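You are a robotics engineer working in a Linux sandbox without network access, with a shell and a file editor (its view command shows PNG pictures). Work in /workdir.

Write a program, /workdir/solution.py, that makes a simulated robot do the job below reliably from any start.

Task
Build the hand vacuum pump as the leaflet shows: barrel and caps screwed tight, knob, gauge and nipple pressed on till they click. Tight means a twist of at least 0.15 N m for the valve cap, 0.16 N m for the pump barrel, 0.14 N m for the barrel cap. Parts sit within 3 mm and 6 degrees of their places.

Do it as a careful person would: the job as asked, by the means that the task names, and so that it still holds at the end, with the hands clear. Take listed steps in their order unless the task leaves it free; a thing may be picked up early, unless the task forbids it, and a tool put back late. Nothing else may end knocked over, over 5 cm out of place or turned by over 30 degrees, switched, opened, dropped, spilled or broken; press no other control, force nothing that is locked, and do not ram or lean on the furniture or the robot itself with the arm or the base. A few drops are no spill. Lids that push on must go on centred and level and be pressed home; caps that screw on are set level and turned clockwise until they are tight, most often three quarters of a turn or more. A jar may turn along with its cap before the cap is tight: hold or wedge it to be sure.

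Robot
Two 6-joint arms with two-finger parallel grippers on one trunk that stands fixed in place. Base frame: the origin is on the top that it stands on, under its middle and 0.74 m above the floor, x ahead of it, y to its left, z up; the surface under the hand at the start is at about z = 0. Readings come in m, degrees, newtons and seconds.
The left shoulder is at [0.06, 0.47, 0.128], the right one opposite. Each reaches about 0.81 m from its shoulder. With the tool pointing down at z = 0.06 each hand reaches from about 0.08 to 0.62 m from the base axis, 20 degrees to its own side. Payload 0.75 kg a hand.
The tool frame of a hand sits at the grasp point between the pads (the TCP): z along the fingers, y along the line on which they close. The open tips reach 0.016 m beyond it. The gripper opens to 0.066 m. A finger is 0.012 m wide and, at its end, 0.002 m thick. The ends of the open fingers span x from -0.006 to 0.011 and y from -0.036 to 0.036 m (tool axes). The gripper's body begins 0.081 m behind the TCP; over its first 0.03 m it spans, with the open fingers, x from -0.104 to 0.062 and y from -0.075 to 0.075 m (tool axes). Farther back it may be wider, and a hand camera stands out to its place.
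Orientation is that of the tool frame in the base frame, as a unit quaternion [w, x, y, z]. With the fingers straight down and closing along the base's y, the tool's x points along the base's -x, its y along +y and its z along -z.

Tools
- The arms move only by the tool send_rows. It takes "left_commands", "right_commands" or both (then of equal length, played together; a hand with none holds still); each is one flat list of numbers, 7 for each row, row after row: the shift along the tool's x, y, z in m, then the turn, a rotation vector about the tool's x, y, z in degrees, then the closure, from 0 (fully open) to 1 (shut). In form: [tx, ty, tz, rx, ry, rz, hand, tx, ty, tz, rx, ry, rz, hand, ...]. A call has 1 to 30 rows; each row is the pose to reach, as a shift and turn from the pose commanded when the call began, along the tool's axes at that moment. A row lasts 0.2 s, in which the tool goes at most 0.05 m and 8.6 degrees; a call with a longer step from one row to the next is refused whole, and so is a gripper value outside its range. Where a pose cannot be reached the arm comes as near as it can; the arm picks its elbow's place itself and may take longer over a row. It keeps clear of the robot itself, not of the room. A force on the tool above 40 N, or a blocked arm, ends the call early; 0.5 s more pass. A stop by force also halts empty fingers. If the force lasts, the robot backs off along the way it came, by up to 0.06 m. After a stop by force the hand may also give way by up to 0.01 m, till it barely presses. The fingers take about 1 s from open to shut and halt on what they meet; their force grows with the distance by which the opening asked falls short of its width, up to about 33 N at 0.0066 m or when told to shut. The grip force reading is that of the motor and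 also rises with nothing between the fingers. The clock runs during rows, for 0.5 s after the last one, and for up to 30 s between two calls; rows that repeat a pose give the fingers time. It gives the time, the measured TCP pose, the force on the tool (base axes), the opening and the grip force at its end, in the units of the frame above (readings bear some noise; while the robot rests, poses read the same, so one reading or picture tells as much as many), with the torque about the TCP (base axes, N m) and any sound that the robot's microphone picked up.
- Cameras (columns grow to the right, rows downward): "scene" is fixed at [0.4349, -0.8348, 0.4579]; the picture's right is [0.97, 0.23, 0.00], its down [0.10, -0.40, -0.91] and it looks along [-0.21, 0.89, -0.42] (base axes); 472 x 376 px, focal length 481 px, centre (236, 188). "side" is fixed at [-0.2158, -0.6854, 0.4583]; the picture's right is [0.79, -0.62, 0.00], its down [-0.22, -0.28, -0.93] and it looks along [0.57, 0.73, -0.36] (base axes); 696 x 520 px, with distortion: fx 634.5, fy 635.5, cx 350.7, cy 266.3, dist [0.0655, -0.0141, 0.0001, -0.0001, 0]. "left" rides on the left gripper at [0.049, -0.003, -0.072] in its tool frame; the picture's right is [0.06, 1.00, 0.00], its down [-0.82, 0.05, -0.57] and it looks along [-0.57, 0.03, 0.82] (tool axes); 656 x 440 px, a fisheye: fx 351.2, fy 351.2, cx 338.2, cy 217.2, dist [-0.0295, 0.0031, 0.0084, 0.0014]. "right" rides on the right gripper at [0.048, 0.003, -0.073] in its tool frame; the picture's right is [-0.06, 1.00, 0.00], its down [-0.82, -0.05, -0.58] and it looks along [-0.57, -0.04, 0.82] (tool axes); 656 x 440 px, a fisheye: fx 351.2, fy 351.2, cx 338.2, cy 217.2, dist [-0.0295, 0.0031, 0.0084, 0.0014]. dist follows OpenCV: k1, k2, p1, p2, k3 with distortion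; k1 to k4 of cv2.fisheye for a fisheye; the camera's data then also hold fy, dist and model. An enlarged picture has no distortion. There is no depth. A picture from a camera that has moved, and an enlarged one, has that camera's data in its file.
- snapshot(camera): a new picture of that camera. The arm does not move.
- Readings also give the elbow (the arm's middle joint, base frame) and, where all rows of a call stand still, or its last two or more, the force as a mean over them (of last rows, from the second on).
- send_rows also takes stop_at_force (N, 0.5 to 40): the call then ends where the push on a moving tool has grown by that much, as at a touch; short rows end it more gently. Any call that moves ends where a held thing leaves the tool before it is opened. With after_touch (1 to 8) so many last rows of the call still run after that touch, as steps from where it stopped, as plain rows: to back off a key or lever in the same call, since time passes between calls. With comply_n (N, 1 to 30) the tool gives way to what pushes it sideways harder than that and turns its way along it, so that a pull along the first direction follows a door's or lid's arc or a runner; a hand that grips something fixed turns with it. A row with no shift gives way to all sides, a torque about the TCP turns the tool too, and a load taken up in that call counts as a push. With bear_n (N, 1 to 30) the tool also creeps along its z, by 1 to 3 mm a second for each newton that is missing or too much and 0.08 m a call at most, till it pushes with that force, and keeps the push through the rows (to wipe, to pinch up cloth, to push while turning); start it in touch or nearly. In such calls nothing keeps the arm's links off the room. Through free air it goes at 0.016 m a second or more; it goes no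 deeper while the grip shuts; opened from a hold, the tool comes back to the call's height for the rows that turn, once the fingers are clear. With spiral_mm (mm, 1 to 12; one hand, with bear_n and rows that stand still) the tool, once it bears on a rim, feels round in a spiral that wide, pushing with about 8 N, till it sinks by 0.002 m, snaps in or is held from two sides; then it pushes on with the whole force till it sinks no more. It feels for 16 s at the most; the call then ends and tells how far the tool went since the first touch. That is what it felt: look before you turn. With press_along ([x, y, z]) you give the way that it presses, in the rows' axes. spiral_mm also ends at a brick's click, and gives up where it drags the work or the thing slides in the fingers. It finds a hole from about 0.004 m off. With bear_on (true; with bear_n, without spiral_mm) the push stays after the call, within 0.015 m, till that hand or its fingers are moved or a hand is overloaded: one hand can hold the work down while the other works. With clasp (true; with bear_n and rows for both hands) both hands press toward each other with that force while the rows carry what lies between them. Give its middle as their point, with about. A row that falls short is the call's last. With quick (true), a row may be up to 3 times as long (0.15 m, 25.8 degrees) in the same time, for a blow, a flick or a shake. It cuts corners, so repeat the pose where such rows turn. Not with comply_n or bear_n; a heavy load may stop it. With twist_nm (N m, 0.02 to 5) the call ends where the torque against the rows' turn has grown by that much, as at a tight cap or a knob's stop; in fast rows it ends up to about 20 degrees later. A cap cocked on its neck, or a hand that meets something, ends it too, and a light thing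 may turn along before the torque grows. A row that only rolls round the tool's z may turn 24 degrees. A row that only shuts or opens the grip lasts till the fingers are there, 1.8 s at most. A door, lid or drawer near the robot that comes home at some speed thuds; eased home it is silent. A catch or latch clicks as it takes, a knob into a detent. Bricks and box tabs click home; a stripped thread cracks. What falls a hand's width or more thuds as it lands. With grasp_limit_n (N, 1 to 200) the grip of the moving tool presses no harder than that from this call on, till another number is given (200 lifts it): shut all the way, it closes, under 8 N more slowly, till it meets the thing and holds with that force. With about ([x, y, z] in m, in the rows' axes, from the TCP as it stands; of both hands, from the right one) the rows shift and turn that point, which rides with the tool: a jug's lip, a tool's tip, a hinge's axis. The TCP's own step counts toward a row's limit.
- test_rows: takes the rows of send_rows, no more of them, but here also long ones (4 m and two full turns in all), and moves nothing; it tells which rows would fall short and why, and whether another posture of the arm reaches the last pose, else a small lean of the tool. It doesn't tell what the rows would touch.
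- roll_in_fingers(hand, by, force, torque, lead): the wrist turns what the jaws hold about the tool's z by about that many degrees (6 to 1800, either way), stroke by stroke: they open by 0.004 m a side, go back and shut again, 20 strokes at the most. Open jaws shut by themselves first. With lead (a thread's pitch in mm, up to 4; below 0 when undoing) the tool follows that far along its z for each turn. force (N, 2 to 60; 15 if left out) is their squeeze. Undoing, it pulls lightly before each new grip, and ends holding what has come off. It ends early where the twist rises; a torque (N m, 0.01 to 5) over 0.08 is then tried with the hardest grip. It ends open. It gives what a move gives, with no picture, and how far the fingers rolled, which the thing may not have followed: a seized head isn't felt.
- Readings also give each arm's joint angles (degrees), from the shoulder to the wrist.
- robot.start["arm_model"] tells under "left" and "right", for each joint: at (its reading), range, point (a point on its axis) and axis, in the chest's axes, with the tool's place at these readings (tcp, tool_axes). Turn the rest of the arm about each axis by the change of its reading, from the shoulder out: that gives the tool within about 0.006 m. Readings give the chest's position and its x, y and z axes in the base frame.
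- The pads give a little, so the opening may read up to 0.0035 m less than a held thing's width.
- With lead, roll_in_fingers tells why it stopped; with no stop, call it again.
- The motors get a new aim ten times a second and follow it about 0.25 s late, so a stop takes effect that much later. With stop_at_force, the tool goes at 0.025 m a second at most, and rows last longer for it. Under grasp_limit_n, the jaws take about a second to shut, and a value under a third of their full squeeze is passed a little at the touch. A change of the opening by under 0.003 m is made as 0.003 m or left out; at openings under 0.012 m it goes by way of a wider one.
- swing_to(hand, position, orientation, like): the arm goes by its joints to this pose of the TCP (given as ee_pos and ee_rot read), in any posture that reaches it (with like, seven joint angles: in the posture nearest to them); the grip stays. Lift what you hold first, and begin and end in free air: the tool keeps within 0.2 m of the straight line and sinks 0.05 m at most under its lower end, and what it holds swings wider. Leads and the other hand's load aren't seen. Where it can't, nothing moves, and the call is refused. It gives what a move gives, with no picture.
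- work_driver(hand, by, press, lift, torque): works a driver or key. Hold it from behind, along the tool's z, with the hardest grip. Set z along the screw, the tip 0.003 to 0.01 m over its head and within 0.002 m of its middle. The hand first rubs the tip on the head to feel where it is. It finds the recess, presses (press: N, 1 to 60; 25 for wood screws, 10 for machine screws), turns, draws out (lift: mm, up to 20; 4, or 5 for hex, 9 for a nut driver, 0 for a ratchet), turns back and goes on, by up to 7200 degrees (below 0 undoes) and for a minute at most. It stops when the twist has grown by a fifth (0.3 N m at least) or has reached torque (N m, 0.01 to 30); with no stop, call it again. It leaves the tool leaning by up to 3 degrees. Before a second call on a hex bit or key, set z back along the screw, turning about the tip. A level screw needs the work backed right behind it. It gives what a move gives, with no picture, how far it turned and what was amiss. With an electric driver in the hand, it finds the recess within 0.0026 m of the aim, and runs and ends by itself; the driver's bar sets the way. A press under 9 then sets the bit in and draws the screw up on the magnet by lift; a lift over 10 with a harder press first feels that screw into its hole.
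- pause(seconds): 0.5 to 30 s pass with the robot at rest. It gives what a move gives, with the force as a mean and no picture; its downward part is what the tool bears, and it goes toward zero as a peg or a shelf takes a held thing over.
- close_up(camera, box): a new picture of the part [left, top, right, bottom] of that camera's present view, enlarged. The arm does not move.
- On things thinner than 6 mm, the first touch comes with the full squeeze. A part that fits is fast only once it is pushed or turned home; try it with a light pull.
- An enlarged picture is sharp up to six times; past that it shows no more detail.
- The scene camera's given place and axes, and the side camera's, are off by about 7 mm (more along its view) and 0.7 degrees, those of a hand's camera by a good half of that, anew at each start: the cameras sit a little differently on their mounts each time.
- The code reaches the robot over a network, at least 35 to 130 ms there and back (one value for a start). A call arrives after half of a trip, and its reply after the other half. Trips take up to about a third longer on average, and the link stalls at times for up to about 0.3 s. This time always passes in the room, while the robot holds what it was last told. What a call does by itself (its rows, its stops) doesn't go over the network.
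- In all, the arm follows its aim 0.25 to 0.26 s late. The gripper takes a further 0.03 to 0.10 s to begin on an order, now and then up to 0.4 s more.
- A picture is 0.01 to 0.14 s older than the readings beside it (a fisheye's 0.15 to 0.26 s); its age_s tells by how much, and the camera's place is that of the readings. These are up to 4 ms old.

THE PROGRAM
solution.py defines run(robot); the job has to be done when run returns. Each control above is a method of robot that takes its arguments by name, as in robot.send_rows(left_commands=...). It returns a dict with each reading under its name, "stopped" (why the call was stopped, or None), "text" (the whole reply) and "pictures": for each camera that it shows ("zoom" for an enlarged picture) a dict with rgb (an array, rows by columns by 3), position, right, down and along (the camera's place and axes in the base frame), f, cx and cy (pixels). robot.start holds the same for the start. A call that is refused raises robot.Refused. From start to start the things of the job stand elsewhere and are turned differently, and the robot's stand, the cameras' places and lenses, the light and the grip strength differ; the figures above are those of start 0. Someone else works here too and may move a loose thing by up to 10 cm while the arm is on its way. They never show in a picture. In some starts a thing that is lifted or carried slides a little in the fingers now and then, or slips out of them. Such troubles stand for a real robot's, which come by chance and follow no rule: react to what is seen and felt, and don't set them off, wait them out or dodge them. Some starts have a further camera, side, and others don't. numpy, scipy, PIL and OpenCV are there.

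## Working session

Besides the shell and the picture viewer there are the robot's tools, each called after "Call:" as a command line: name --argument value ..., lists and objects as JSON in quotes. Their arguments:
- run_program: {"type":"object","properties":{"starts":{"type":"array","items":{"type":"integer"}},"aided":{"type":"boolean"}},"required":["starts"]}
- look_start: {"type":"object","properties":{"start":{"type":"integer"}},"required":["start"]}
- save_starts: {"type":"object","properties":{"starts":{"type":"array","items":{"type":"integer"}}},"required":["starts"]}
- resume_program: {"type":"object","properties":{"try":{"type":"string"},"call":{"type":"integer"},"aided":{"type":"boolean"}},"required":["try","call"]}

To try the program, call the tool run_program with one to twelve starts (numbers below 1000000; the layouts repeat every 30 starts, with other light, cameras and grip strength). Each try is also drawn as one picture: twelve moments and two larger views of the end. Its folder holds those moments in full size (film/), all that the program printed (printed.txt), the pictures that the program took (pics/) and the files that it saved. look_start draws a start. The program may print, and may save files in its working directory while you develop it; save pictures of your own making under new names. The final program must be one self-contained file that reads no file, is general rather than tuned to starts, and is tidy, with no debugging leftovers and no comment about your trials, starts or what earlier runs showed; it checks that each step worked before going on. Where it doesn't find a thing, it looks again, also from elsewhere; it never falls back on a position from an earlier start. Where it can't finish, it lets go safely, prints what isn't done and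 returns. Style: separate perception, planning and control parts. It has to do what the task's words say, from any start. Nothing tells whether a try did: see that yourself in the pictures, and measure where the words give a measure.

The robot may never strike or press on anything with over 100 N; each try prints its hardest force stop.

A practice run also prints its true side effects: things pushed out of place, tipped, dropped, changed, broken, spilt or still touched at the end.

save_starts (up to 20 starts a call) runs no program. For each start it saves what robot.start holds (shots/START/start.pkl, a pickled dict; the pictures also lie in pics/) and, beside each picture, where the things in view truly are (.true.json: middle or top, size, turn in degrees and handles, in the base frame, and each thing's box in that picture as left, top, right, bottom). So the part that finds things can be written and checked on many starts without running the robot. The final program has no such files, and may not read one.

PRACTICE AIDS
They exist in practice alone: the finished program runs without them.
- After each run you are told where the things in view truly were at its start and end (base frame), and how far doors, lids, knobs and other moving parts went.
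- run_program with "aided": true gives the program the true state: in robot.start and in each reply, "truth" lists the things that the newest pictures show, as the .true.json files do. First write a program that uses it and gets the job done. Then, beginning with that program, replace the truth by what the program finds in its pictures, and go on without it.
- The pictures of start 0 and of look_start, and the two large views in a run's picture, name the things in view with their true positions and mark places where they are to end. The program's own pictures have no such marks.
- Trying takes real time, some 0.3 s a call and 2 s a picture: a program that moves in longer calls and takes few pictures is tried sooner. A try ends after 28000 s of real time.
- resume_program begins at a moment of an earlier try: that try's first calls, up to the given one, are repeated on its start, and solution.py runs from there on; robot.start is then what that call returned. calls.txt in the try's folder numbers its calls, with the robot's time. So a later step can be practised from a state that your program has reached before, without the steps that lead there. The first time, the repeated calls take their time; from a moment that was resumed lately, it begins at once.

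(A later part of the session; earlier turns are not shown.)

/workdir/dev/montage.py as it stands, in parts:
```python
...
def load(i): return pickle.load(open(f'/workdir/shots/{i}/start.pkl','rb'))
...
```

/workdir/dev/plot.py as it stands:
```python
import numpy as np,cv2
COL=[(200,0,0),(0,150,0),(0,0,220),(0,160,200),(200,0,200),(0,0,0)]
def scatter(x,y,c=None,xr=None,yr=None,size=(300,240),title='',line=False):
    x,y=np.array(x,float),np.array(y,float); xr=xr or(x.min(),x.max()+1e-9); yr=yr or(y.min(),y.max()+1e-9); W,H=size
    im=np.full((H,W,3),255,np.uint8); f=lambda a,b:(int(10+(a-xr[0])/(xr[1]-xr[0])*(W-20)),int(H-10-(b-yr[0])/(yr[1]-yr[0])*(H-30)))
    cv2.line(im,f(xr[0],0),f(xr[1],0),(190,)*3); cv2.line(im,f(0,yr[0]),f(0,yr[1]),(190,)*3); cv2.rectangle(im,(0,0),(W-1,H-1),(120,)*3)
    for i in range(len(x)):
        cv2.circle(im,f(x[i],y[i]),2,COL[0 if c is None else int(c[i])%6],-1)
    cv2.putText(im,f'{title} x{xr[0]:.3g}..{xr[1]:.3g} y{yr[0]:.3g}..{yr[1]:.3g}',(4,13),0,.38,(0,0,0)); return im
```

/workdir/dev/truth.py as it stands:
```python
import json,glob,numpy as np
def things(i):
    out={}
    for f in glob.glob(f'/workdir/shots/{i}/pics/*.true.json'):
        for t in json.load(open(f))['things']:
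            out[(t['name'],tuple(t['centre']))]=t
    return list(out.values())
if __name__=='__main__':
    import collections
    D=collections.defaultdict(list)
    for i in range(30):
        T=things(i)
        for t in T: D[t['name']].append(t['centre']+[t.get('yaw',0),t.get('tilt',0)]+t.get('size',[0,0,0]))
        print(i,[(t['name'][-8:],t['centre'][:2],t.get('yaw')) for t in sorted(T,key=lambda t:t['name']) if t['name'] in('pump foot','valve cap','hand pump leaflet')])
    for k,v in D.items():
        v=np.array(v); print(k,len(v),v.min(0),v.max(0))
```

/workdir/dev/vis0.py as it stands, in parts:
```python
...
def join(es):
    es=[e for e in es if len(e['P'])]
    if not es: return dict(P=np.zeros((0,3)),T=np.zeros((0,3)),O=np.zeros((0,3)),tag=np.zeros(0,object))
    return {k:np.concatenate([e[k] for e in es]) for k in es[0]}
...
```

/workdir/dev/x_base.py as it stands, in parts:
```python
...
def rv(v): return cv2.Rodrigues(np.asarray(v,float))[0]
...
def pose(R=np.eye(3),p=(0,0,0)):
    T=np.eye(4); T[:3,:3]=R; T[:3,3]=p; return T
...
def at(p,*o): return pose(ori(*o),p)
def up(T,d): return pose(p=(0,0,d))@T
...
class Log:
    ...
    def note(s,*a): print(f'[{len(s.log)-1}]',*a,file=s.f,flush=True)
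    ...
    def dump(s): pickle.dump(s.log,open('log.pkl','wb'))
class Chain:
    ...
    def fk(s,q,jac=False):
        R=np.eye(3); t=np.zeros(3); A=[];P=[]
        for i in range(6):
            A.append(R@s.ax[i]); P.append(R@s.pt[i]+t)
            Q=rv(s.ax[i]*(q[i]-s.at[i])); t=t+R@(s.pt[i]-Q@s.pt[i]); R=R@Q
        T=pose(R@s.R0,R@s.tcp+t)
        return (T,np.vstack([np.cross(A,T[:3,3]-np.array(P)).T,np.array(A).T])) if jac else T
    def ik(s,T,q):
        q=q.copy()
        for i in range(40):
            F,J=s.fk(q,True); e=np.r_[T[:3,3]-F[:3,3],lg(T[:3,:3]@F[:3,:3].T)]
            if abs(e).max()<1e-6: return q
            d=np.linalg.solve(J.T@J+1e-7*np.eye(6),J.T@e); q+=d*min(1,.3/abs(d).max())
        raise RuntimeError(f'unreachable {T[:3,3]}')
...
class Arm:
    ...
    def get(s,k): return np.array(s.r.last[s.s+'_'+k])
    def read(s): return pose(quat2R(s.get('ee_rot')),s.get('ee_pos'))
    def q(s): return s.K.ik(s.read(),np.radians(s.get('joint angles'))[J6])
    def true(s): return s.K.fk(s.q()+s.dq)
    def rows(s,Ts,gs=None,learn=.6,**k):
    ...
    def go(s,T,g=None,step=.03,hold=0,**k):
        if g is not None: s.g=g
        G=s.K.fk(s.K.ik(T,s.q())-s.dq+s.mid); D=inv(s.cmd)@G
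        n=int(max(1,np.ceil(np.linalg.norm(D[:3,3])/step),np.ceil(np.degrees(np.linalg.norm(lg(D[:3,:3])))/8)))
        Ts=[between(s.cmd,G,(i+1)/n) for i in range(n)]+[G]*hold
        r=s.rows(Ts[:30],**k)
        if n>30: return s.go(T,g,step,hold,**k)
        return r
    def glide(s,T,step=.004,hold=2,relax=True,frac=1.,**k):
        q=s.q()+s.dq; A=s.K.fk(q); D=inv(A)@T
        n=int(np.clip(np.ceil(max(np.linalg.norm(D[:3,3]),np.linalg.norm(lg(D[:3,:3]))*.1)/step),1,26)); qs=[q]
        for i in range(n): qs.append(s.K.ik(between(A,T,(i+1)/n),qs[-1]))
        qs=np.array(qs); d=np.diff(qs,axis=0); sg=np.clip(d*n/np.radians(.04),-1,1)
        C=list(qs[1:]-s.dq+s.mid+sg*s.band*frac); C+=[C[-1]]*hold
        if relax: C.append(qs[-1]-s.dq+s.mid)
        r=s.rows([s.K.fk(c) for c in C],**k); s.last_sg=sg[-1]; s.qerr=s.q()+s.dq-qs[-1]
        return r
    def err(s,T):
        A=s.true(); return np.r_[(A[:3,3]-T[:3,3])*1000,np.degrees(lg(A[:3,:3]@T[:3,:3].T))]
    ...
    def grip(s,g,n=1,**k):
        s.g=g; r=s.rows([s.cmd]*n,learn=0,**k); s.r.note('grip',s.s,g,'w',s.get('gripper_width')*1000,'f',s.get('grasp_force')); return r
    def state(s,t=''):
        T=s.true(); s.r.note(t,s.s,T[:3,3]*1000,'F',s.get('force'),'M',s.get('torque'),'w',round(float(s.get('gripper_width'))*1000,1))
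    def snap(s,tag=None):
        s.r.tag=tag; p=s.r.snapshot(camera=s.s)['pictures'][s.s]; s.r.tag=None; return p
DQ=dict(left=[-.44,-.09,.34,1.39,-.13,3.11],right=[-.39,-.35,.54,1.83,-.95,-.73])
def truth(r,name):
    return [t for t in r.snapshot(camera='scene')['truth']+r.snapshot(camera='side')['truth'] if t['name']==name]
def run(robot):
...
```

```bash
cd /workdir; cat $(ls -d runs/* | tail -1)/notes.txt | cut -c1-260
```

```text
[2] go [ 5.88  2.26  8.64  0.66 -0.50 -0.79]
[3]   settle right [-0.52 -0.49 -0.45  0.23 -0.14 -0.01] sg [ 1  1  1  1 -1 -1] [ 0.05 -0.24  0.49 -0.05 -0.52  0.08]
[4]   settle right [ 0.87 -2.37 -0.47 -0.15  0.01  0.33] sg [-1  1 -1  1  1 -1] [-0.19 -0.20  0.44 -0.05 -0.09 -0.51]
[5]   settle right [-0.85 -0.86 -0.37 -0.29  0.12 -0.24] sg [ 1  1 -1  1  1  1] [ 0.06  0.02  0.04 -0.00  0.25  0.30]
[6]   settle right [-0.03 -0.16 -0.05 -0.04  0.05 -0.13] sg [-1 -1 -1  0 -1 -1] [-0.02  0.01 -0.00  0.03  0.05  0.11]
[7] go [ 1.48 -1.20  2.44  0.27 -0.25 -0.70]
[8]   settle right [ 0.80  2.22  0.07  0.15 -0.06  0.14] sg [ 1  1 -1  1  1 -1] [ 0.01  0.48 -0.88 -0.00  0.24 -0.14]
[9]   settle right [-0.32 -0.69 -5.35 -0.29  0.20  0.11] sg [ 0 -1  1  0 -1  1] [-0.02  0.28  0.52  0.07 -0.46 -0.15]
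[10]   settle right [-0.22 -0.89 -0.45 -0.23  0.10 -0.02] sg [ 1 -1 -1 -1  1  1] [-0.02  0.01  0.07  0.01  0.17  0.01]
[11]   settle right [-0.22 -0.89 -0.16 -0.23  0.10 -0.02] sg [ 0  0 -1  0 -1  0] [-0.02 -0.00  0.03  0.01  0.22  0.00]
[12] go [ 2.76  1.00 -3.44 -0.19  0.15 -0.03]
[13]   settle right [ 2.55  0.18  0.86  0.34 -0.21 -0.15] sg [ 1 -1  1 -1 -1  1] [-0.22 -0.12  0.05 -0.09 -0.32 -0.06]
[14]   settle right [-1.58 -0.34  0.33 -0.03 -0.16 -0.04] sg [ 1  1 -1  1  1  1] [ 0.21 -0.24  0.36 -0.16 -0.14  0.27]
[15]   settle right [-0.27 -1.23 -0.26 -0.17  0.04  0.07] sg [-1  1 -1  1  1 -1] [-0.01 -0.15  0.32 -0.02  0.01 -0.08]
[16]   settle right [ 0.03 -0.13  1.24  0.09 -0.14  0.08] sg [ 0  1 -1  0  0  1] [ 0.03 -0.18  0.08 -0.10 -0.03 -0.04]
[17] go [ 1.04  2.01  0.21  0.39  0.40 -0.27]
[18]   settle right [ 0.02  1.49  0.38  0.35  0.15  0.06] sg [ 1 -1  1 -1 -1  1] [-0.05  0.07 -0.18  0.31 -0.12 -0.20]
[19]   settle right [-1.03 -0.24  0.51 -0.14 -0.22  0.32] sg [ 1 -1  1 -1  1  1] [ 0.22 -0.14  0.11 -0.28  0.05 -0.01]
[20]   settle right [-0.93 -0.03  0.21 -0.32 -0.03 -0.04] sg [-1  1 -1  1 -1  0] [ 0.18  0.08 -0.16 -0.18  0.36  0.28]
[21]   settle right [-0.51  0.96 -0.06  0.08 -0.16  0.20] sg [-1 -1  1  1 -1 -1] [ 0.16  0.03 -0.03 -0.11 -0.14 -0.00]
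[22] go [-0.12 -3.67  1.75  0.32  0.07 -0.73]
[23]   settle right [ 1.67 -0.05 -1.00 -0.35 -0.09 -0.08] sg [ 1  1 -1 -1  1 -1] [-0.09  0.39 -0.47 -0.24  0.36  0.06]
[24]   settle right [ 1.29  0.73 -2.38 -0.05 -0.21  0.01] sg [ 1 -1  1  1 -1 -1] [-0.01  0.35 -0.13 -0.23 -0.26  0.04]
[25]   settle right [-0.22  0.24  0.04  0.12 -0.02  0.26] sg [ 0 -1  1  1  1 -1] [ 0.02 -0.06  0.09  0.03 -0.15 -0.25]
[26] go [ 0.38  1.28  2.04 -0.17 -0.35 -0.38]
[27]   settle right [ 0.60 -0.68  2.19  0.13  0.06 -0.13] sg [-1 -1  1  1 -1 -1] [-0.15 -0.30  0.01  0.10  0.19 -0.05]
[28]   settle right [ 0.50 -0.49 -2.42 -0.45  0.13 -0.24] sg [ 1  1  0 -1 -1  1] [-0.09  0.39 -0.09  0.01  0.16  0.15]
[29]   settle right [ 0.94  1.40 -0.69  0.44 -0.03  0.26] sg [ 1 -1  1  0 -1 -1] [-0.12  0.06  0.05  0.09 -0.55 -0.41]
[30]   settle right [ 0.62  0.69  0.28  0.30 -0.23  0.11] sg [ 1 -1 -1 -1  1  1] [ 0.01 -0.09  0.07 -0.17 -0.33 -0.04]
[32]   settle right [-0.59  0.56 -0.60 -0.10  0.33  0.08] sg [ 1  1 -1 -1 -1 -1] [-0.00  0.37 -0.58  0.23  0.46 -0.09]
[33]   settle right [ 0.40 -0.16 -3.42 -0.12  0.00  0.22] sg [ 0 -1  1 -1 -1  1] [-0.02  0.19  0.29 -0.06 -0.38 -0.24]
[34]   settle right [-0.60 -0.06 -3.10 -0.02  0.24  0.05] sg [ 1 -1 -1  1  1  1] [-0.02  0.09  0.42  0.20 -0.37 -0.08]
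[36] down [-0.10  0.74  5.22  0.27 -0.11  0.13]
[37]   settle right [ 0.38 -2.47  1.18 -0.29  0.00 -0.13] sg [-1  1  1 -1 -1  1] [-0.11 -0.36  0.45 -0.15  0.16  0.04]
[38]   settle right [-0.20  1.03  1.43  0.27 -0.11  0.03] sg [ 1  1 -1  1 -1 -1] [ 0.06 -0.13 -0.03  0.04 -0.13  0.02]
[39]   settle right [-0.91 -0.86 -1.30 -0.28  0.17  0.03] sg [-1  1  1 -1  1 -1] [ 0.04  0.04  0.18  0.00  0.11  0.01]
[41] grip right 1 w 32.7 f 33.1
[41] gripped right [ 346.01   12.71   38.70] F [ -5.80 -10.40  -0.20] M [ 0.11 -0.05 -0.05] w 32.7
[43] lift right [ 345.78    8.16   42.63] F [-1.70 -4.80 -7.90] M [-0.13 -0.17  0.05] w 30.3
[45] [{'name': 'pump foot', 'centre': [0.344, -0.006, 0.018], 'size': [0.196, 0.118, 0.036], 'yaw': -7.0, 'tilt': 0, 'foot_top_z': [0.0, 0.036]}, {'name': 'pump foot', 'centre': [0.344, -0.006, 0.018], 'size': [0.196, 0.118, 0.036], 'yaw': -7.0, 'tilt': 0, 'fo
[47] send_rows >> stopped in row 4 (right hand): the held thing left the tool; the commanded pose is now the measured one
[47] STOP stopped in row 4 (right hand): the held thing left the tool; the commanded pose is now the measured one
[47] moved right [ 312.07    5.66   52.36] F [ 0.80  2.10 -0.30] M [-0.09  0.12  0.02] w 0.0
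[49] [{'name': 'pump foot', 'centre': [0.344, -0.006, 0.018], 'size': [0.196, 0.118, 0.036], 'yaw': -7.0, 'tilt': 0, 'foot_top_z': [0.0, 0.036]}, {'name': 'pump foot', 'centre': [0.344, -0.006, 0.018], 'size': [0.196, 0.118, 0.036], 'yaw': -7.0, 'tilt': 0, 'fo
[50] down right [230.54 -19.49  35.16] F [ 3.60  8.60 -0.20] M [-0.13 -0.01  0.00] w 0.0
[51] grip right 0.2 w 53.1 f 0.1
[54] [{'name': 'pump foot', 'centre': [0.344, -0.006, 0.018], 'size': [0.196, 0.118, 0.036], 'yaw': -7.0, 'tilt': 0, 'foot_top_z': [0.0, 0.036]}, {'name': 'pump foot', 'centre': [0.344, -0.006, 0.018], 'size': [0.196, 0.118, 0.036], 'yaw': -7.0, 'tilt': 0, 'fo
```

```bash
cd /workdir; cat > dev/x3.py <<'E'
def main(r):
    a=Arm(r,'right',DQ['right'])
    Fo=pose(rv([0,0,np.radians(-7)]),[0.344,-0.006,0])
    a.go(at([.25,-.05,.2],0)); a.go(at([.3,-0.03,.1],60)); out=[]
    c=a.K.ik(a.cmd,a.q())
    for j in(0,1,2,4):
        for sg,n in((1,22),(-1,26),(1,4)):
            for i in range(n):
                c[j]+=sg*np.radians(.12); a.rows([a.K.fk(c)],learn=0); out.append((j,c.copy(),a.q(),a.get('force')))
    pickle.dump(out,open('fric.pkl','wb'))
    P=(Fo@[0,-.075,0.022,1])[:3]
    a.go(at(P+[0,0,.06],83),g=1); a.go(at(P,83),step=.01); a.state('beside')
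    for k in range(5):
        a.rows([pose(p=Fo[:3,1]*.007)@a.cmd],learn=0); a.state('push')
    r.note(truth(r,'pump foot')[0]); a.go(at(P,83)); a.go(at(P+[0,0,.1],83))
E
cat dev/x_base.py dev/x3.py > solution.py
```

```text
(no output)
```

Call:
run_program --starts '[10]' --aided true

```text
start 10: the program ran to its end; ended at 171 s after 221 calls; force stops 0; side effects: none; picture: runs/012_start10/film.png
truly, at the start (base frame, m): pump foot middle [0.344, -0.006, 0.018], turned -7.0 degrees; air filter middle [0.267, 0.214, 0.017], turned -91.0 degrees; inlet valve middle [0.355, 0.213, 0.017], turned -91.0 degrees; outlet valve middle [0.443, 0.212, 0.017], turned -91.0 degrees; piston spring middle [0.27, -0.182, 0.025], turned -90.0 degrees; piston middle [0.446, -0.182, 0.041], turned -90.0 degrees; valve cap middle [0.326, 0.462, 0.015], turned -173.0 degrees; valve cap middle [0.356, 0.309, 0.019], turned -91.0 degrees; pump barrel middle [0.446, -0.278, 0.049], turned -90.0 degrees; barrel cap middle [0.358, -0.278, 0.014], turned -90.0 degrees; pump knob middle [0.358, -0.182, 0.021], turned -90.0 degrees; vacuum gauge middle [0.27, -0.278, 0.019], turned -90.0 degrees; hose nipple middle [0.444, 0.308, 0.021], turned -91.0 degrees; pump barrel tray middle [0.37, -0.23, 0.006], turned -90.0 degrees; pump valve tray middle [0.368, 0.261, 0.006], turned -91.0 degrees; hand pump leaflet middle [0.627, 0.31, 0.133], turned -90.0 degrees
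truly, at the end (base frame, m): pump foot middle [0.346, -0.003, 0.018], turned -7.0 degrees; air filter middle [0.267, 0.214, 0.017], turned -91.0 degrees; inlet valve middle [0.355, 0.213, 0.017], turned -91.0 degrees; outlet valve middle [0.443, 0.212, 0.017], turned -91.0 degrees; piston spring middle [0.27, -0.182, 0.025], turned -90.0 degrees; piston middle [0.446, -0.182, 0.041], turned -90.0 degrees; valve cap middle [0.326, 0.462, 0.015], turned -173.0 degrees; valve cap middle [0.356, 0.309, 0.019], turned -91.0 degrees; pump barrel middle [0.446, -0.278, 0.049], turned -90.0 degrees; barrel cap middle [0.358, -0.278, 0.014], turned -90.0 degrees; pump knob middle [0.358, -0.182, 0.021], turned -90.0 degrees; vacuum gauge middle [0.27, -0.278, 0.019], turned -90.0 degrees; hose nipple middle [0.444, 0.308, 0.021], turned -91.0 degrees; pump barrel tray middle [0.37, -0.23, 0.006], turned -90.0 degrees; pump valve tray middle [0.368, 0.261, 0.006], turned -91.0 degrees; hand pump leaflet middle [0.627, 0.31, 0.133], turned -90.0 degrees
```

```bash
cd /workdir; d=$(ls -d runs/* | tail -1); cat $d/notes.txt | cut -c1-260; python - $d <<'E'
import sys; sys.path.insert(0,'dev')
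from plot import *; import pickle
D=pickle.load(open(sys.argv[1]+'/fric.pkl','rb'))
J=np.array([d[0] for d in D]); c=np.degrees([d[1] for d in D]); q=np.degrees([d[2] for d in D]); rows=[]
for j in(0,1,2,4):
    m=J==j; x=c[m,j]-c[m,j][0]
    rows.append(np.hstack([scatter(x,q[m,k]-q[m,k][0],np.r_[[0]*22,[2]*26,[1]*4],(-.6,2.6),(-.6,2.6) if k==j else(-.6,.6),(220,200),f'{j}>{k}') for k in range(6)]))
cv2.imwrite('dev/img/a.png',np.vstack(rows))
E
```

```text
[212] beside right [332.97 -75.92  29.79] F [ 1.70  2.00  3.90] M [-0.17  0.03 -0.05] w 0.0
[213] push right [333.15 -75.50  25.58] F [ -7.40 -10.80   0.00] M [ 0.03 -0.16  0.03] w 0.0
[214] push right [337.38 -69.25  25.70] F [ -8.00 -10.80   1.00] M [ 0.05 -0.11  0.11] w 0.0
[215] push right [338.27 -67.31  26.19] F [ -8.70 -16.00   1.00] M [ 0.10 -0.06  0.07] w 0.0
[216] push right [338.41 -67.05  26.23] F [-13.60 -25.90   7.00] M [ 0.28 -0.15  0.10] w 0.0
[217] push right [341.40 -63.70  26.70] F [-15.90 -28.20  10.50] M [-0.06 -0.04  0.05] w 0.0
[219] {'name': 'pump foot', 'centre': [0.346, -0.003, 0.018], 'size': [0.196, 0.118, 0.036], 'yaw': -7.0, 'tilt': 0, 'foot_top_z': [0.0, 0.036]}
```

View /workdir/dev/img/a.png

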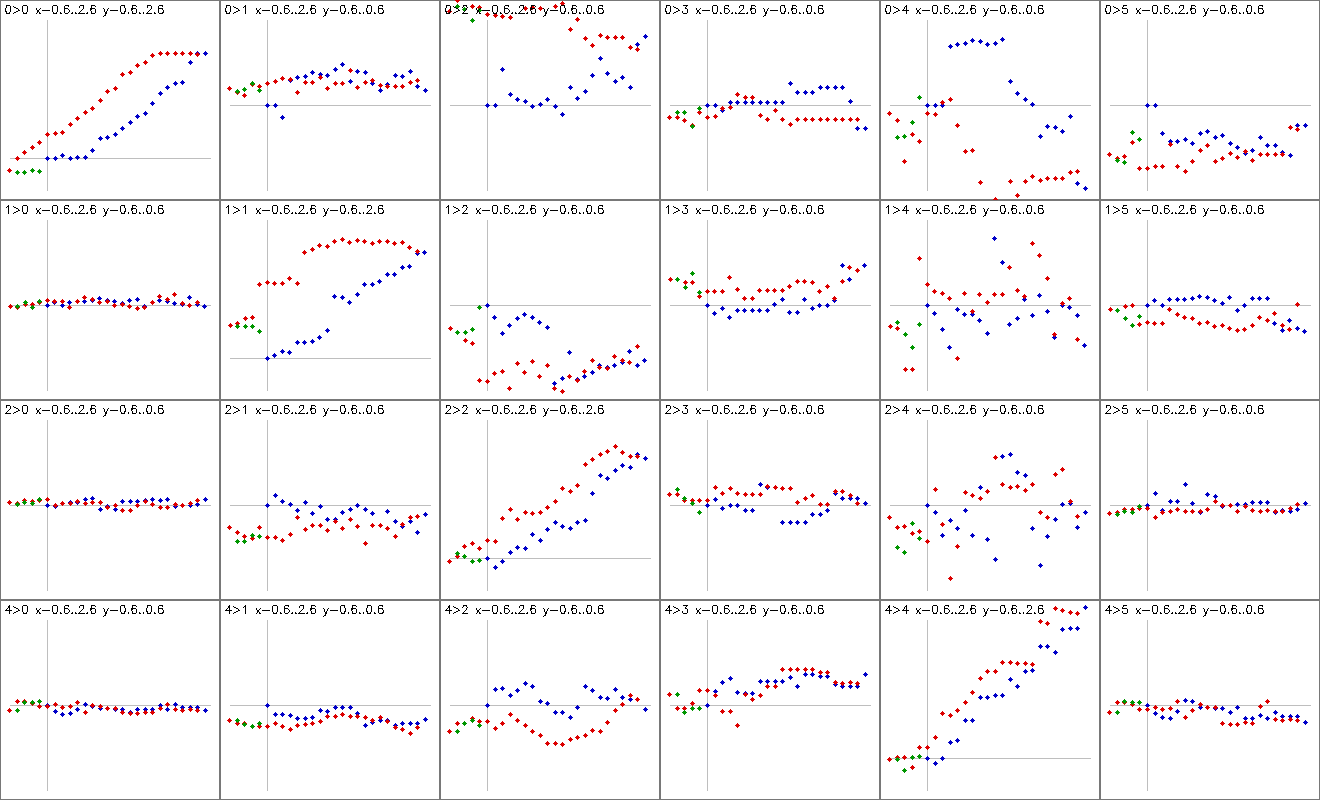

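```bash
cd /workdir; cat > dev/r1.py <<'E'
import sys; sys.path.insert(0,'dev')
from truth import *
import pickle
S={'L':np.array([.06,.47]),'R':np.array([.06,-.47])}
for i in range(30):
    T=things(i); f=[t for t in T if t['name']=='pump foot'][0]; a=np.radians(f['yaw']); R=np.array([[np.cos(a),-np.sin(a)],[np.sin(a),np.cos(a)]]); c=np.array(f['centre'][:2])
    st=pickle.load(open(f'shots/{i}/start.pkl','rb')); sh={k:np.array(st['arm_model'][n]['point'][1])+st['chest position'] for k,n in(('L','left'),('R','right'))}
    F=dict(IN=(-68,23),OUT=(68,23),C=(0,19),N=(-39,-37),G=(39,-37))
    print('%2d'%i,c,'%4d'%f['yaw'],' '.join(f"{k} {np.linalg.norm(c+R@np.array(p)/1000-sh['L'][:2])*1000:.0f}/{np.linalg.norm(c+R@np.array(p)/1000-sh['R'][:2])*1000:.0f}" for k,p in F.items()),sh['L'].round(3))
E
python dev/r1.py
```

```text
 0 [ 0.449 -0.039]   88 IN 681/514 OUT 574/621 C 629/568 N 694/577 G 636/634 [0.06  0.47  0.128]
 1 [ 0.343 -0.104]  -22 IN 575/472 OUT 678/507 C 628/481 N 638/417 G 694/440 [0.06  0.47  0.128]
 2 [ 0.381 -0.114]   56 IN 681/409 OUT 617/544 C 650/477 N 717/448 G 684/524 [0.06  0.47  0.128]
 3 [0.284 0.041]  -53 IN 413/613 OUT 548/549 C 481/574 N 454/547 G 529/507 [0.06  0.47  0.128]
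 4 [ 0.346 -0.075]  177 IN 672/510 OUT 605/434 C 632/472 N 606/540 G 564/500 [0.06  0.47  0.128]
 5 [0.329 0.06 ]  146 IN 562/567 OUT 439/584 C 498/576 N 514/628 G 441/637 [0.06  0.47  0.128]
 6 [ 0.268 -0.007]  168 IN 580/505 OUT 504/475 C 536/489 N 516/553 G 468/538 [0.06  0.47  0.128]
 7 [ 0.375 -0.079]  -96 IN 594/572 OUT 702/461 C 644/513 N 580/517 G 645/449 [0.06  0.47  0.128]
 8 [0.287 0.008] -159 IN 548/566 OUT 536/465 C 534/516 N 483/583 G 476/529 [0.06  0.47  0.128]
 9 [ 0.326 -0.083]    4 IN 570/450 OUT 622/531 C 596/485 N 636/416 G 663/468 [0.06  0.47  0.128]
10 [ 0.344 -0.006]   -7 IN 496/541 OUT 582/595 C 539/561 N 562/495 G 607/529 [0.06  0.47  0.128]
11 [0.351 0.094]  -60 IN 412/692 OUT 546/621 C 478/651 N 433/627 G 511/582 [0.06  0.47  0.128]
12 [ 0.329 -0.02 ]   -6 IN 503/521 OUT 583/576 C 543/542 N 570/475 G 612/510 [0.06  0.47  0.128]
13 [ 0.353 -0.055] -163 IN 641/551 OUT 614/441 C 620/497 N 575/561 G 558/503 [0.06  0.47  0.128]
14 [0.348 0.085]   87 IN 522/554 OUT 415/679 C 469/618 N 534/607 G 477/676 [0.06  0.47  0.128]
15 [ 0.38  -0.081] -156 IN 671/557 OUT 657/433 C 656/495 N 606/555 G 597/488 [0.06  0.47  0.128]
16 [0.346 0.08 ]  -89 IN 445/691 OUT 553/574 C 495/629 N 431/639 G 497/568 [0.06  0.47  0.128]
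17 [ 0.38  -0.007]  106 IN 634/503 OUT 503/592 C 569/548 N 623/569 G 551/616 [0.06  0.47  0.128]
18 [ 0.325 -0.05 ]  117 IN 652/445 OUT 516/516 C 584/480 N 624/511 G 546/549 [0.06  0.47  0.128]
19 [ 0.314 -0.115]  -76 IN 576/499 OUT 709/415 C 641/451 N 594/437 G 672/383 [0.06  0.47  0.128]
20 [ 0.291 -0.001]  153 IN 593/503 OUT 488/505 C 536/504 N 536/561 G 471/562 [0.06  0.47  0.128]
21 [ 0.335 -0.101]    2 IN 588/441 OUT 644/522 C 617/475 N 654/407 G 684/459 [0.06  0.47  0.128]
22 [ 0.404 -0.12 ] -108 IN 658/562 OUT 746/443 C 697/500 N 629/512 G 683/440 [0.06  0.47  0.128]
23 [ 0.31  -0.022]  -32 IN 482/544 OUT 601/537 C 542/532 N 540/480 G 605/476 [0.06  0.47  0.128]
24 [ 0.401 -0.051]  -88 IN 579/607 OUT 693/508 C 633/553 N 570/548 G 639/487 [0.06  0.47  0.128]
25 [0.35  0.011]   36 IN 529/510 OUT 520/633 C 524/569 N 583/512 G 579/585 [0.06  0.47  0.128]
26 [ 0.376 -0.064] -104 IN 592/586 OUT 686/464 C 634/523 N 567/538 G 625/464 [0.06  0.47  0.128]
27 [ 0.279 -0.028] -122 IN 529/560 OUT 603/424 C 560/492 N 492/537 G 538/460 [0.06  0.47  0.128]
28 [ 0.274 -0.054]   55 IN 588/405 OUT 512/539 C 550/471 N 618/425 G 578/503 [0.06  0.47  0.128]
29 [ 0.323 -0.003]  111 IN 606/476 OUT 471/566 C 539/521 N 586/542 G 510/589 [0.06  0.47  0.128]
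```

```bash
cd /workdir; cat > dev/x4.py <<'E'
def main(r):
    a=Arm(r,'right',DQ['right'])
    a.go(at([.25,-.05,.2],0))
    for var in range(5):
        rng=np.random.default_rng(0); E=[]
        for i in range(8):
            P=np.array([.22,-.02,.06])+rng.uniform(-.03,.03,3)*[2,2,0]; T=at(P,53+rng.uniform(-30,30))
            a.go(up(T,.05)); e=[]
            for h in(.035,.025,.017,.011,.007,.003,0):
                G=up(T,h)
                if var==0: a.glide(G)
                if var==1: a.glide(G,relax=False,hold=0)
                if var==2: a.glide(G,relax=False,hold=0,frac=.7,step=.002)
                if var>=3:
                    q=a.q()+a.dq; c=a.K.ik(a.cmd,q); 
                    if h==.035: prev=up(T,.05)
                    qp=a.K.ik(prev,q); c1=c+a.K.ik(G,q)-qp+(qp-q)*(.7 if var==3 else 1.); prev=G
                    a.rows([a.K.fk(c+(c1-c)*(k+1)/3) for k in range(3)],learn=0)
                e.append(a.err(G))
            E.append(e)
        E=np.array(E); r.note('var',var,'\n lat',np.sqrt((E[:,:,:2]**2).sum(2).mean(0)),'\n max',np.sqrt((E[:,:,:2]**2).sum(2).max(0)),'\n z',E[:,:,2].mean(0),E[:,:,2].std(0))
E
cat dev/x_base.py dev/x4.py > solution.py
```

```text
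(no output)
```

Call:
run_program --starts '[10]' --aided true

```text
start 10: the program ran to its end; ended at 430 s after 321 calls; force stops 0; side effects: none; picture: runs/013_start10/film.png
truly, at the start (base frame, m): pump foot middle [0.344, -0.006, 0.018], turned -7.0 degrees; air filter middle [0.267, 0.214, 0.017], turned -91.0 degrees; inlet valve middle [0.355, 0.213, 0.017], turned -91.0 degrees; outlet valve middle [0.443, 0.212, 0.017], turned -91.0 degrees; piston spring middle [0.27, -0.182, 0.025], turned -90.0 degrees; piston middle [0.446, -0.182, 0.041], turned -90.0 degrees; valve cap middle [0.326, 0.462, 0.015], turned -173.0 degrees; valve cap middle [0.356, 0.309, 0.019], turned -91.0 degrees; pump barrel middle [0.446, -0.278, 0.049], turned -90.0 degrees; barrel cap middle [0.358, -0.278, 0.014], turned -90.0 degrees; pump knob middle [0.358, -0.182, 0.021], turned -90.0 degrees; vacuum gauge middle [0.27, -0.278, 0.019], turned -90.0 degrees; hose nipple middle [0.444, 0.308, 0.021], turned -91.0 degrees; pump barrel tray middle [0.37, -0.23, 0.006], turned -90.0 degrees; pump valve tray middle [0.368, 0.261, 0.006], turned -91.0 degrees; hand pump leaflet middle [0.627, 0.31, 0.133], turned -90.0 degrees
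truly, at the end (base frame, m): pump foot middle [0.344, -0.006, 0.018], turned -7.0 degrees; air filter middle [0.267, 0.214, 0.017], turned -91.0 degrees; inlet valve middle [0.355, 0.213, 0.017], turned -91.0 degrees; outlet valve middle [0.443, 0.212, 0.017], turned -91.0 degrees; piston spring middle [0.27, -0.182, 0.025], turned -90.0 degrees; piston middle [0.446, -0.182, 0.041], turned -90.0 degrees; valve cap middle [0.326, 0.462, 0.015], turned -173.0 degrees; valve cap middle [0.356, 0.309, 0.019], turned -91.0 degrees; pump barrel middle [0.446, -0.278, 0.049], turned -90.0 degrees; barrel cap middle [0.358, -0.278, 0.014], turned -90.0 degrees; pump knob middle [0.358, -0.182, 0.021], turned -90.0 degrees; vacuum gauge middle [0.27, -0.278, 0.019], turned -90.0 degrees; hose nipple middle [0.444, 0.308, 0.021], turned -91.0 degrees; pump barrel tray middle [0.37, -0.23, 0.006], turned -90.0 degrees; pump valve tray middle [0.368, 0.261, 0.006], turned -91.0 degrees; hand pump leaflet middle [0.627, 0.31, 0.133], turned -90.0 degrees
```

```bash
cd /workdir; d=$(ls -d runs/* | tail -1); cat $d/notes.txt | cut -c1-260
```

```text
[65] var 0 
 lat [ 1.29  1.79  1.22  1.13  0.86  1.14  0.77] 
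 max [ 2.42  3.29  1.76  2.04  1.85  2.61  1.16] 
 z [-0.23  0.99 -0.55  0.40 -0.11  0.01 -0.41] [ 1.03  1.53  1.30  0.65  0.99  0.87  1.39]
[129] var 1 
 lat [ 1.31  1.25  1.06  0.88  0.54  0.85  0.87] 
 max [ 2.55  1.85  1.92  1.43  0.91  1.46  1.54] 
 z [ 0.33  0.66  0.82  0.03 -0.48 -0.02 -0.51] [ 0.71  1.57  0.92  1.17  0.84  0.80  1.32]
[193] var 2 
 lat [ 2.02  1.56  1.37  0.92  1.07  1.06  1.17] 
 max [ 2.74  2.67  1.92  1.82  1.58  1.78  2.12] 
 z [ 1.80  1.29  2.50  2.21  2.59  2.61  2.19] [ 2.30  1.61  1.32  1.59  0.75  1.06  0.69]
[257] var 3 
 lat [ 3.30  1.99  1.08  1.18  1.38  1.45  1.30] 
 max [ 4.58  3.07  1.44  2.11  3.05  2.53  1.88] 
 z [ 4.65  3.32  1.19  1.36  0.48  0.12 -0.36] [ 2.74  2.49  1.55  2.18  2.78  1.03  1.49]
[321] var 4 
 lat [ 2.58  2.42  1.69  1.84  1.23  1.16  1.25] 
 max [ 4.58  4.20  2.44  2.53  2.15  1.63  2.69] 
 z [ 4.22  2.61  0.98  1.46  0.05 -0.62  0.04] [ 1.69  4.09  3.57  1.64  1.52  0.96  0.80]
```

```bash
cd /workdir; python - <<'E'
s=open('dev/x_base.py').read()
s=s.replace("def glide(s,T,step=.004,hold=2,relax=True,frac=1.,**k)","def glide(s,T,step=.004,hold=0,relax=False,frac=1.,**k)")
s=s.replace("def truth(r,name):\n    return [t for t in r.snapshot(camera='scene')['truth']+r.snapshot(camera='side')['truth'] if t['name']==name]",
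'''def truth(r,name,cam='scene'):
    return [(t['centre'],t['yaw'],t['tilt'],t['foot_top_z']) for t in r.snapshot(camera=cam)['truth'] if t['name']==name]
def descend(a,T,hs=(.02,.01,.004,0)):
    for h in hs: a.glide(up(T,h))
    a.r.note('  arrived',a.err(T))
def pickup(a,xy,z,yaw,w,lim=200,pitch=0):
    T=at([*xy,z],yaw,pitch); P=a.true(); P[2,3]=max(P[2,3],.15); a.go(P); G=T.copy(); G[2,3]=.15; a.go(G,g=max(0,1-(w+.016)/.066)); a.go(up(T,.04)); descend(a,T)
    a.grip(1,grasp_limit_n=lim); a.state('held'); a.snap('held'); a.glide(up(T,.03)); a.go(G); a.state('lifted')
def bring(a,xy,z,yaw,pitch=0):
    T=at([*xy,z],yaw,pitch); G=T.copy(); G[2,3]=max(.15,z+.04); P=a.true(); P[2,3]=G[2,3]; a.go(P); a.go(G); a.go(up(T,.03)); descend(a,T,(.015,.008,.003,0)); a.snap('over'); return T
def push(a,T,ds):
    for d in ds:
        a.glide(up(T,-d),learn=0); a.r.note('   push',d*1000,a.err(up(T,-d)),'z %.1f'%(a.true()[2,3]*1000),'F',a.get('force'),'w',a.get('gripper_width'))
def release(a,w):
    a.glide(up(a.true(),.0005),learn=0); a.grip(max(0,1-(w+.012)/.066)); a.glide(up(a.true(),.04))
Fo=pose(rv([0,0,np.radians(-7)]),[0.3443,-0.0057,0])
def fxy(x,y): return (Fo@[x/1000,y/1000,0,1])[:2]
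IN,OUT,CB,NP,GP=fxy(-68.1,23),fxy(68.1,23),fxy(0,19),fxy(-38.85,-36.92),fxy(38.85,-36.92)''')
open('dev/x_base.py','w').write(s)
E
cat > dev/x5.py <<'E'
def main(r):
    a=Arm(r,'right',DQ['right']); l=Arm(r,'left',DQ['left'])
    a.go(at([.25,-.3,.22],30))
    for name,xy,port in(('inlet valve',(.355,.213),IN),('outlet valve',(.443,.212),OUT)):
        pickup(l,xy,.004+.0256-.009+.016,-45,.015); r.note(truth(r,name,'left'))
        T=bring(l,port,.0315+.002+.0256-.009+.016,-45); r.note(truth(r,name,'left'))
        push(l,T,(.004,.008,.012,.016,.02)); r.note(truth(r,name,'left')); release(l,.015); r.note(truth(r,name,'left'))
    name='valve cap'
    pickup(l,(.356,.309),.004+.0294-.014+.016,-45,.032); r.note(truth(r,name,'left'))
    T=bring(l,IN,.045+.0294-.014+.016,-45)
    push(l,T,(.004,.008,.012,.016,.02,.024)); r.note(truth(r,name,'left'))
    l.state('before roll')
    r.roll_in_fingers(hand='left',by=720,force=25,torque=.25,lead=2); l.state('rolled'); r.note(truth(r,name,'left'))
E
cat dev/x_base.py dev/x5.py > solution.py
cat > dev/last.sh <<'E'
d=$(ls -d /workdir/runs/* | tail -1); cut -c1-${1:-240} $d/notes.txt
E
```

```text
(no output)
```

Call:
run_program --starts '[10]' --aided true

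```text
start 10: the program ran to its end; ended at 49 s after 45 calls; force stops 0; side effects: pump outlet is still touched; picture: runs/014_start10/film.png
truly, at the start (base frame, m): pump foot middle [0.344, -0.006, 0.018], turned -7.0 degrees; air filter middle [0.267, 0.214, 0.017], turned -91.0 degrees; inlet valve middle [0.355, 0.213, 0.017], turned -91.0 degrees; outlet valve middle [0.443, 0.212, 0.017], turned -91.0 degrees; piston spring middle [0.27, -0.182, 0.025], turned -90.0 degrees; piston middle [0.446, -0.182, 0.041], turned -90.0 degrees; valve cap middle [0.326, 0.462, 0.015], turned -173.0 degrees; valve cap middle [0.356, 0.309, 0.019], turned -91.0 degrees; pump barrel middle [0.446, -0.278, 0.049], turned -90.0 degrees; barrel cap middle [0.358, -0.278, 0.014], turned -90.0 degrees; pump knob middle [0.358, -0.182, 0.021], turned -90.0 degrees; vacuum gauge middle [0.27, -0.278, 0.019], turned -90.0 degrees; hose nipple middle [0.444, 0.308, 0.021], turned -91.0 degrees; pump barrel tray middle [0.37, -0.23, 0.006], turned -90.0 degrees; pump valve tray middle [0.368, 0.261, 0.006], turned -91.0 degrees; hand pump leaflet middle [0.627, 0.31, 0.133], turned -90.0 degrees
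truly, at the end (base frame, m): pump foot middle [0.344, -0.006, 0.018], turned -7.0 degrees; air filter middle [0.267, 0.214, 0.017], turned -91.0 degrees; inlet valve middle [0.28, 0.025, 0.031], turned -91.0 degrees; outlet valve middle [0.444, 0.213, 0.128], turned -90.0 degrees; piston spring middle [0.27, -0.182, 0.025], turned -90.0 degrees; piston middle [0.446, -0.182, 0.041], turned -90.0 degrees; valve cap middle [0.326, 0.462, 0.015], turned -173.0 degrees; valve cap middle [0.356, 0.309, 0.019], turned -91.0 degrees; pump barrel middle [0.446, -0.278, 0.049], turned -90.0 degrees; barrel cap middle [0.358, -0.278, 0.014], turned -90.0 degrees; pump knob middle [0.358, -0.182, 0.021], turned -90.0 degrees; vacuum gauge middle [0.27, -0.278, 0.019], turned -90.0 degrees; hose nipple middle [0.444, 0.308, 0.021], turned -91.0 degrees; pump valve tray middle [0.368, 0.261, 0.006], turned -91.0 degrees; hand pump leaflet middle [0.627, 0.31, 0.133], turned -90.0 degrees; pump barrel tray middle [0.37, -0.23, 0.006], turned -90.0 degrees
```

```bash
sh /workdir/dev/last.sh 400
```

```text
[8]   arrived [ 0.21 -0.73  0.88 -0.09 -0.08  0.02]
[9] grip left 1 w 13.5 f 33.0
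[9] held left [ 354.91  212.47   36.58] F [-1.70  0.30  4.00] M [ 0.07  0.00 -0.09] w 13.5
[12] lifted left [ 353.96  215.10  144.34] F [-0.70  1.30 -5.40] M [-0.07  0.02 -0.07] w 13.5
[13] [([0.354, 0.216, 0.125], -91.0, 1, [0.112, 0.139])]
[20]   arrived [ 0.63 -0.34  1.91  0.05 -0.11  0.16]
[22] [([0.28, 0.026, 0.048], -90.0, 0, [0.035, 0.061])]
[23]    push 4.0 [ 0.03  0.38  0.73 -0.01  0.03  0.03] z 62.8 F [ 0.20 -0.60  3.80] w 0.0135
[24]    push 8.0 [-0.46 -0.00  0.93 -0.01  0.03 -0.06] z 59.0 F [ 1.50 -1.70  3.80] w 0.0135
[25]    push 12.0 [-0.34 -0.38  0.44 -0.01  0.03 -0.05] z 54.5 F [ 0.10 -2.20  4.30] w 0.0135
[26]    push 16.0 [-0.43  0.04  0.64 -0.31 -0.10 -0.02] z 50.7 F [ 1.10 -4.40  7.10] w 0.0135
[27]    push 20.0 [-0.33 -0.16  4.64 -0.31 -0.10 -0.02] z 50.7 F [-5.60 10.20  7.50] w 0.0135
[28] [([0.279, 0.026, 0.031], -91.0, 0, [0.018, 0.044])]
[30] grip left 0.5909090909090909 w 27.599999999999998 f 0.1
[32] [([0.28, 0.025, 0.031], -91.0, 0, [0.018, 0.044])]
[39]   arrived [-1.01 -0.79  0.97 -0.11 -0.08 -0.03]
[40] grip left 1 w 13.5 f 32.8
[40] held left [ 441.79  211.60   36.29] F [-1.60 -0.70  3.40] M [ 0.04 -0.04  0.11] w 13.5
[43] lifted left [ 444.15  211.65  140.71] F [ 0.60  0.60 -5.80] M [-0.09  0.02 -0.08] w 13.5
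[44] [([0.445, 0.212, 0.122], -90.0, 1, [0.109, 0.135])]
[45] Traceback (most recent call last):
  File "solution.py", line 127, in run
    try: main(L)
         ~~~~^^^
  File "solution.py", line 135, in main
    T=bring(l,port,.0315+.002+.0256-.009+.016,-45); r.note(truth(r,name,'left'))
  File "solution.py", line 116, in bring
    T=at([*xy,z],yaw,pitch); G=T.copy(); G[2,3]=max(.15,z+.04); P=a.true(); P[2,3]=G[2,3]; a.go(P); a.go(G); a.go(up(T,.03)); descend(a,T,(.015,.008,.003,0)); a.snap('over'); return T
                                                                                                    ~~~~^^^
  File "solution.py", line 79, in go
    G=s.K.fk(s.K.ik(T,s.q())-s.dq+s.mid); D=inv(s.cmd)@G
             ~~~~~~^^^^^^^^^
  File "solution.py", line 55, in ik
    raise RuntimeError(f'unreachable {T[:3,3]}')
RuntimeError: unreachable [ 0.41  0.01  0.15]
```

```bash
cd /workdir; python - <<'E'
s=open('dev/x_base.py').read()
s=s.replace("def bring(a,xy,z,yaw,pitch=0):\n    T=at([*xy,z],yaw,pitch); G=T.copy(); G[2,3]=max(.15,z+.04); P=a.true(); P[2,3]=G[2,3]; a.go(P); a.go(G); a.go(up(T,.03)); descend(a,T,(.015,.008,.003,0))",
"def bring(a,xy,z,yaw,pitch=0,via=None):\n    T=at([*xy,z],yaw,pitch); G=up(T,.02); P=a.true(); P[2,3]=max(P[2,3],G[2,3]); a.go(P)\n    if via is not None: a.go(via)\n    a.go(G); descend(a,T,(.013,.007,.003,0))")
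s=s.replace("a.glide(up(a.true(),.04))","a.glide(up(a.true(),.03)); P=a.true(); S=np.array([.06,.47 if a.s=='left' else -.47,0]); d=S-P[:3,3]; d[2]=0; a.go(pose(p=d*.12+[0,0,.05])@P)")
open('dev/x_base.py','w').write(s)
s=open('dev/x5.py').read()
s=s.replace("(.004,.008,.012,.016,.02));","(.008,.016,.02));")
s+='''    l.cmd=l.read(); release(l,.032)
    pickup(l,(.326,.462),.0294-.014+.016,-20,.032); r.note(truth(r,name,'left'))
    T=bring(l,OUT,.045+.0294-.014+.016,-45)
    push(l,T,(.004,.008,.012,.016,.02)); r.note(truth(r,name,'left'))
    for i in range(3):
        r.roll_in_fingers(hand='left',by=720,force=25,torque=.25+.15*i,lead=2); l.state('rolled'); r.note(truth(r,name,'left'))
    l.cmd=l.read(); release(l,.032)
    name='air filter'
    pickup(l,(.267,.214),.004+.0258-.012+.016,-45,.024,12); r.note(truth(r,name,'left'))
    T=bring(l,CB,.036+.0258-.012+.016,-45)
    push(l,T,(.004,.008,.012,.016,.02)); r.note(truth(r,name,'left')); release(l,.024); r.note(truth(r,name,'left'))
'''
open('dev/x5.py','w').write(s)
E
cat dev/x_base.py dev/x5.py > solution.py
```

```text
(no output)
```

Call:
run_program --starts '[10]' --aided true

```text
start 10: the program ran to its end; ended at 136 s after 95 calls; force stops 0; side effects: none; picture: runs/015_start10/film.png
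truly, at the start (base frame, m): pump foot middle [0.344, -0.006, 0.018], turned -7.0 degrees; air filter middle [0.267, 0.214, 0.017], turned -91.0 degrees; inlet valve middle [0.355, 0.213, 0.017], turned -91.0 degrees; outlet valve middle [0.443, 0.212, 0.017], turned -91.0 degrees; piston spring middle [0.27, -0.182, 0.025], turned -90.0 degrees; piston middle [0.446, -0.182, 0.041], turned -90.0 degrees; valve cap middle [0.326, 0.462, 0.015], turned -173.0 degrees; valve cap middle [0.356, 0.309, 0.019], turned -91.0 degrees; pump barrel middle [0.446, -0.278, 0.049], turned -90.0 degrees; barrel cap middle [0.358, -0.278, 0.014], turned -90.0 degrees; pump knob middle [0.358, -0.182, 0.021], turned -90.0 degrees; vacuum gauge middle [0.27, -0.278, 0.019], turned -90.0 degrees; hose nipple middle [0.444, 0.308, 0.021], turned -91.0 degrees; pump barrel tray middle [0.37, -0.23, 0.006], turned -90.0 degrees; pump valve tray middle [0.368, 0.261, 0.006], turned -91.0 degrees; hand pump leaflet middle [0.627, 0.31, 0.133], turned -90.0 degrees
truly, at the end (base frame, m): pump foot middle [0.344, -0.006, 0.018], turned -7.0 degrees; air filter middle [0.267, 0.214, 0.017], turned -91.0 degrees; inlet valve middle [0.28, 0.026, 0.031], turned -90.0 degrees; outlet valve middle [0.414, 0.009, 0.031], turned -85.0 degrees; piston spring middle [0.27, -0.182, 0.025], turned -90.0 degrees; piston middle [0.446, -0.182, 0.041], turned -90.0 degrees; valve cap middle [0.326, 0.462, 0.015], turned -173.0 degrees; valve cap middle [0.279, 0.025, 0.038], turned 47.0 degrees; pump barrel middle [0.446, -0.278, 0.049], turned -90.0 degrees; barrel cap middle [0.358, -0.278, 0.014], turned -90.0 degrees; pump knob middle [0.358, -0.182, 0.021], turned -90.0 degrees; vacuum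 gauge middle [0.27, -0.278, 0.019], turned -90.0 degrees; hose nipple middle [0.444, 0.308, 0.021], turned -91.0 degrees; pump barrel tray middle [0.37, -0.23, 0.006], turned -90.0 degrees; pump valve tray middle [0.368, 0.261, 0.006], turned -91.0 degrees; dishcloth middle [0.322, -0.571, 0.018], its own corners [[0.313, -0.483, 0.003], [0.255, -0.606, 0.001], [0.365, -0.666, 0.001], [0.408, -0.457, 0.001]], 29% lying open
```

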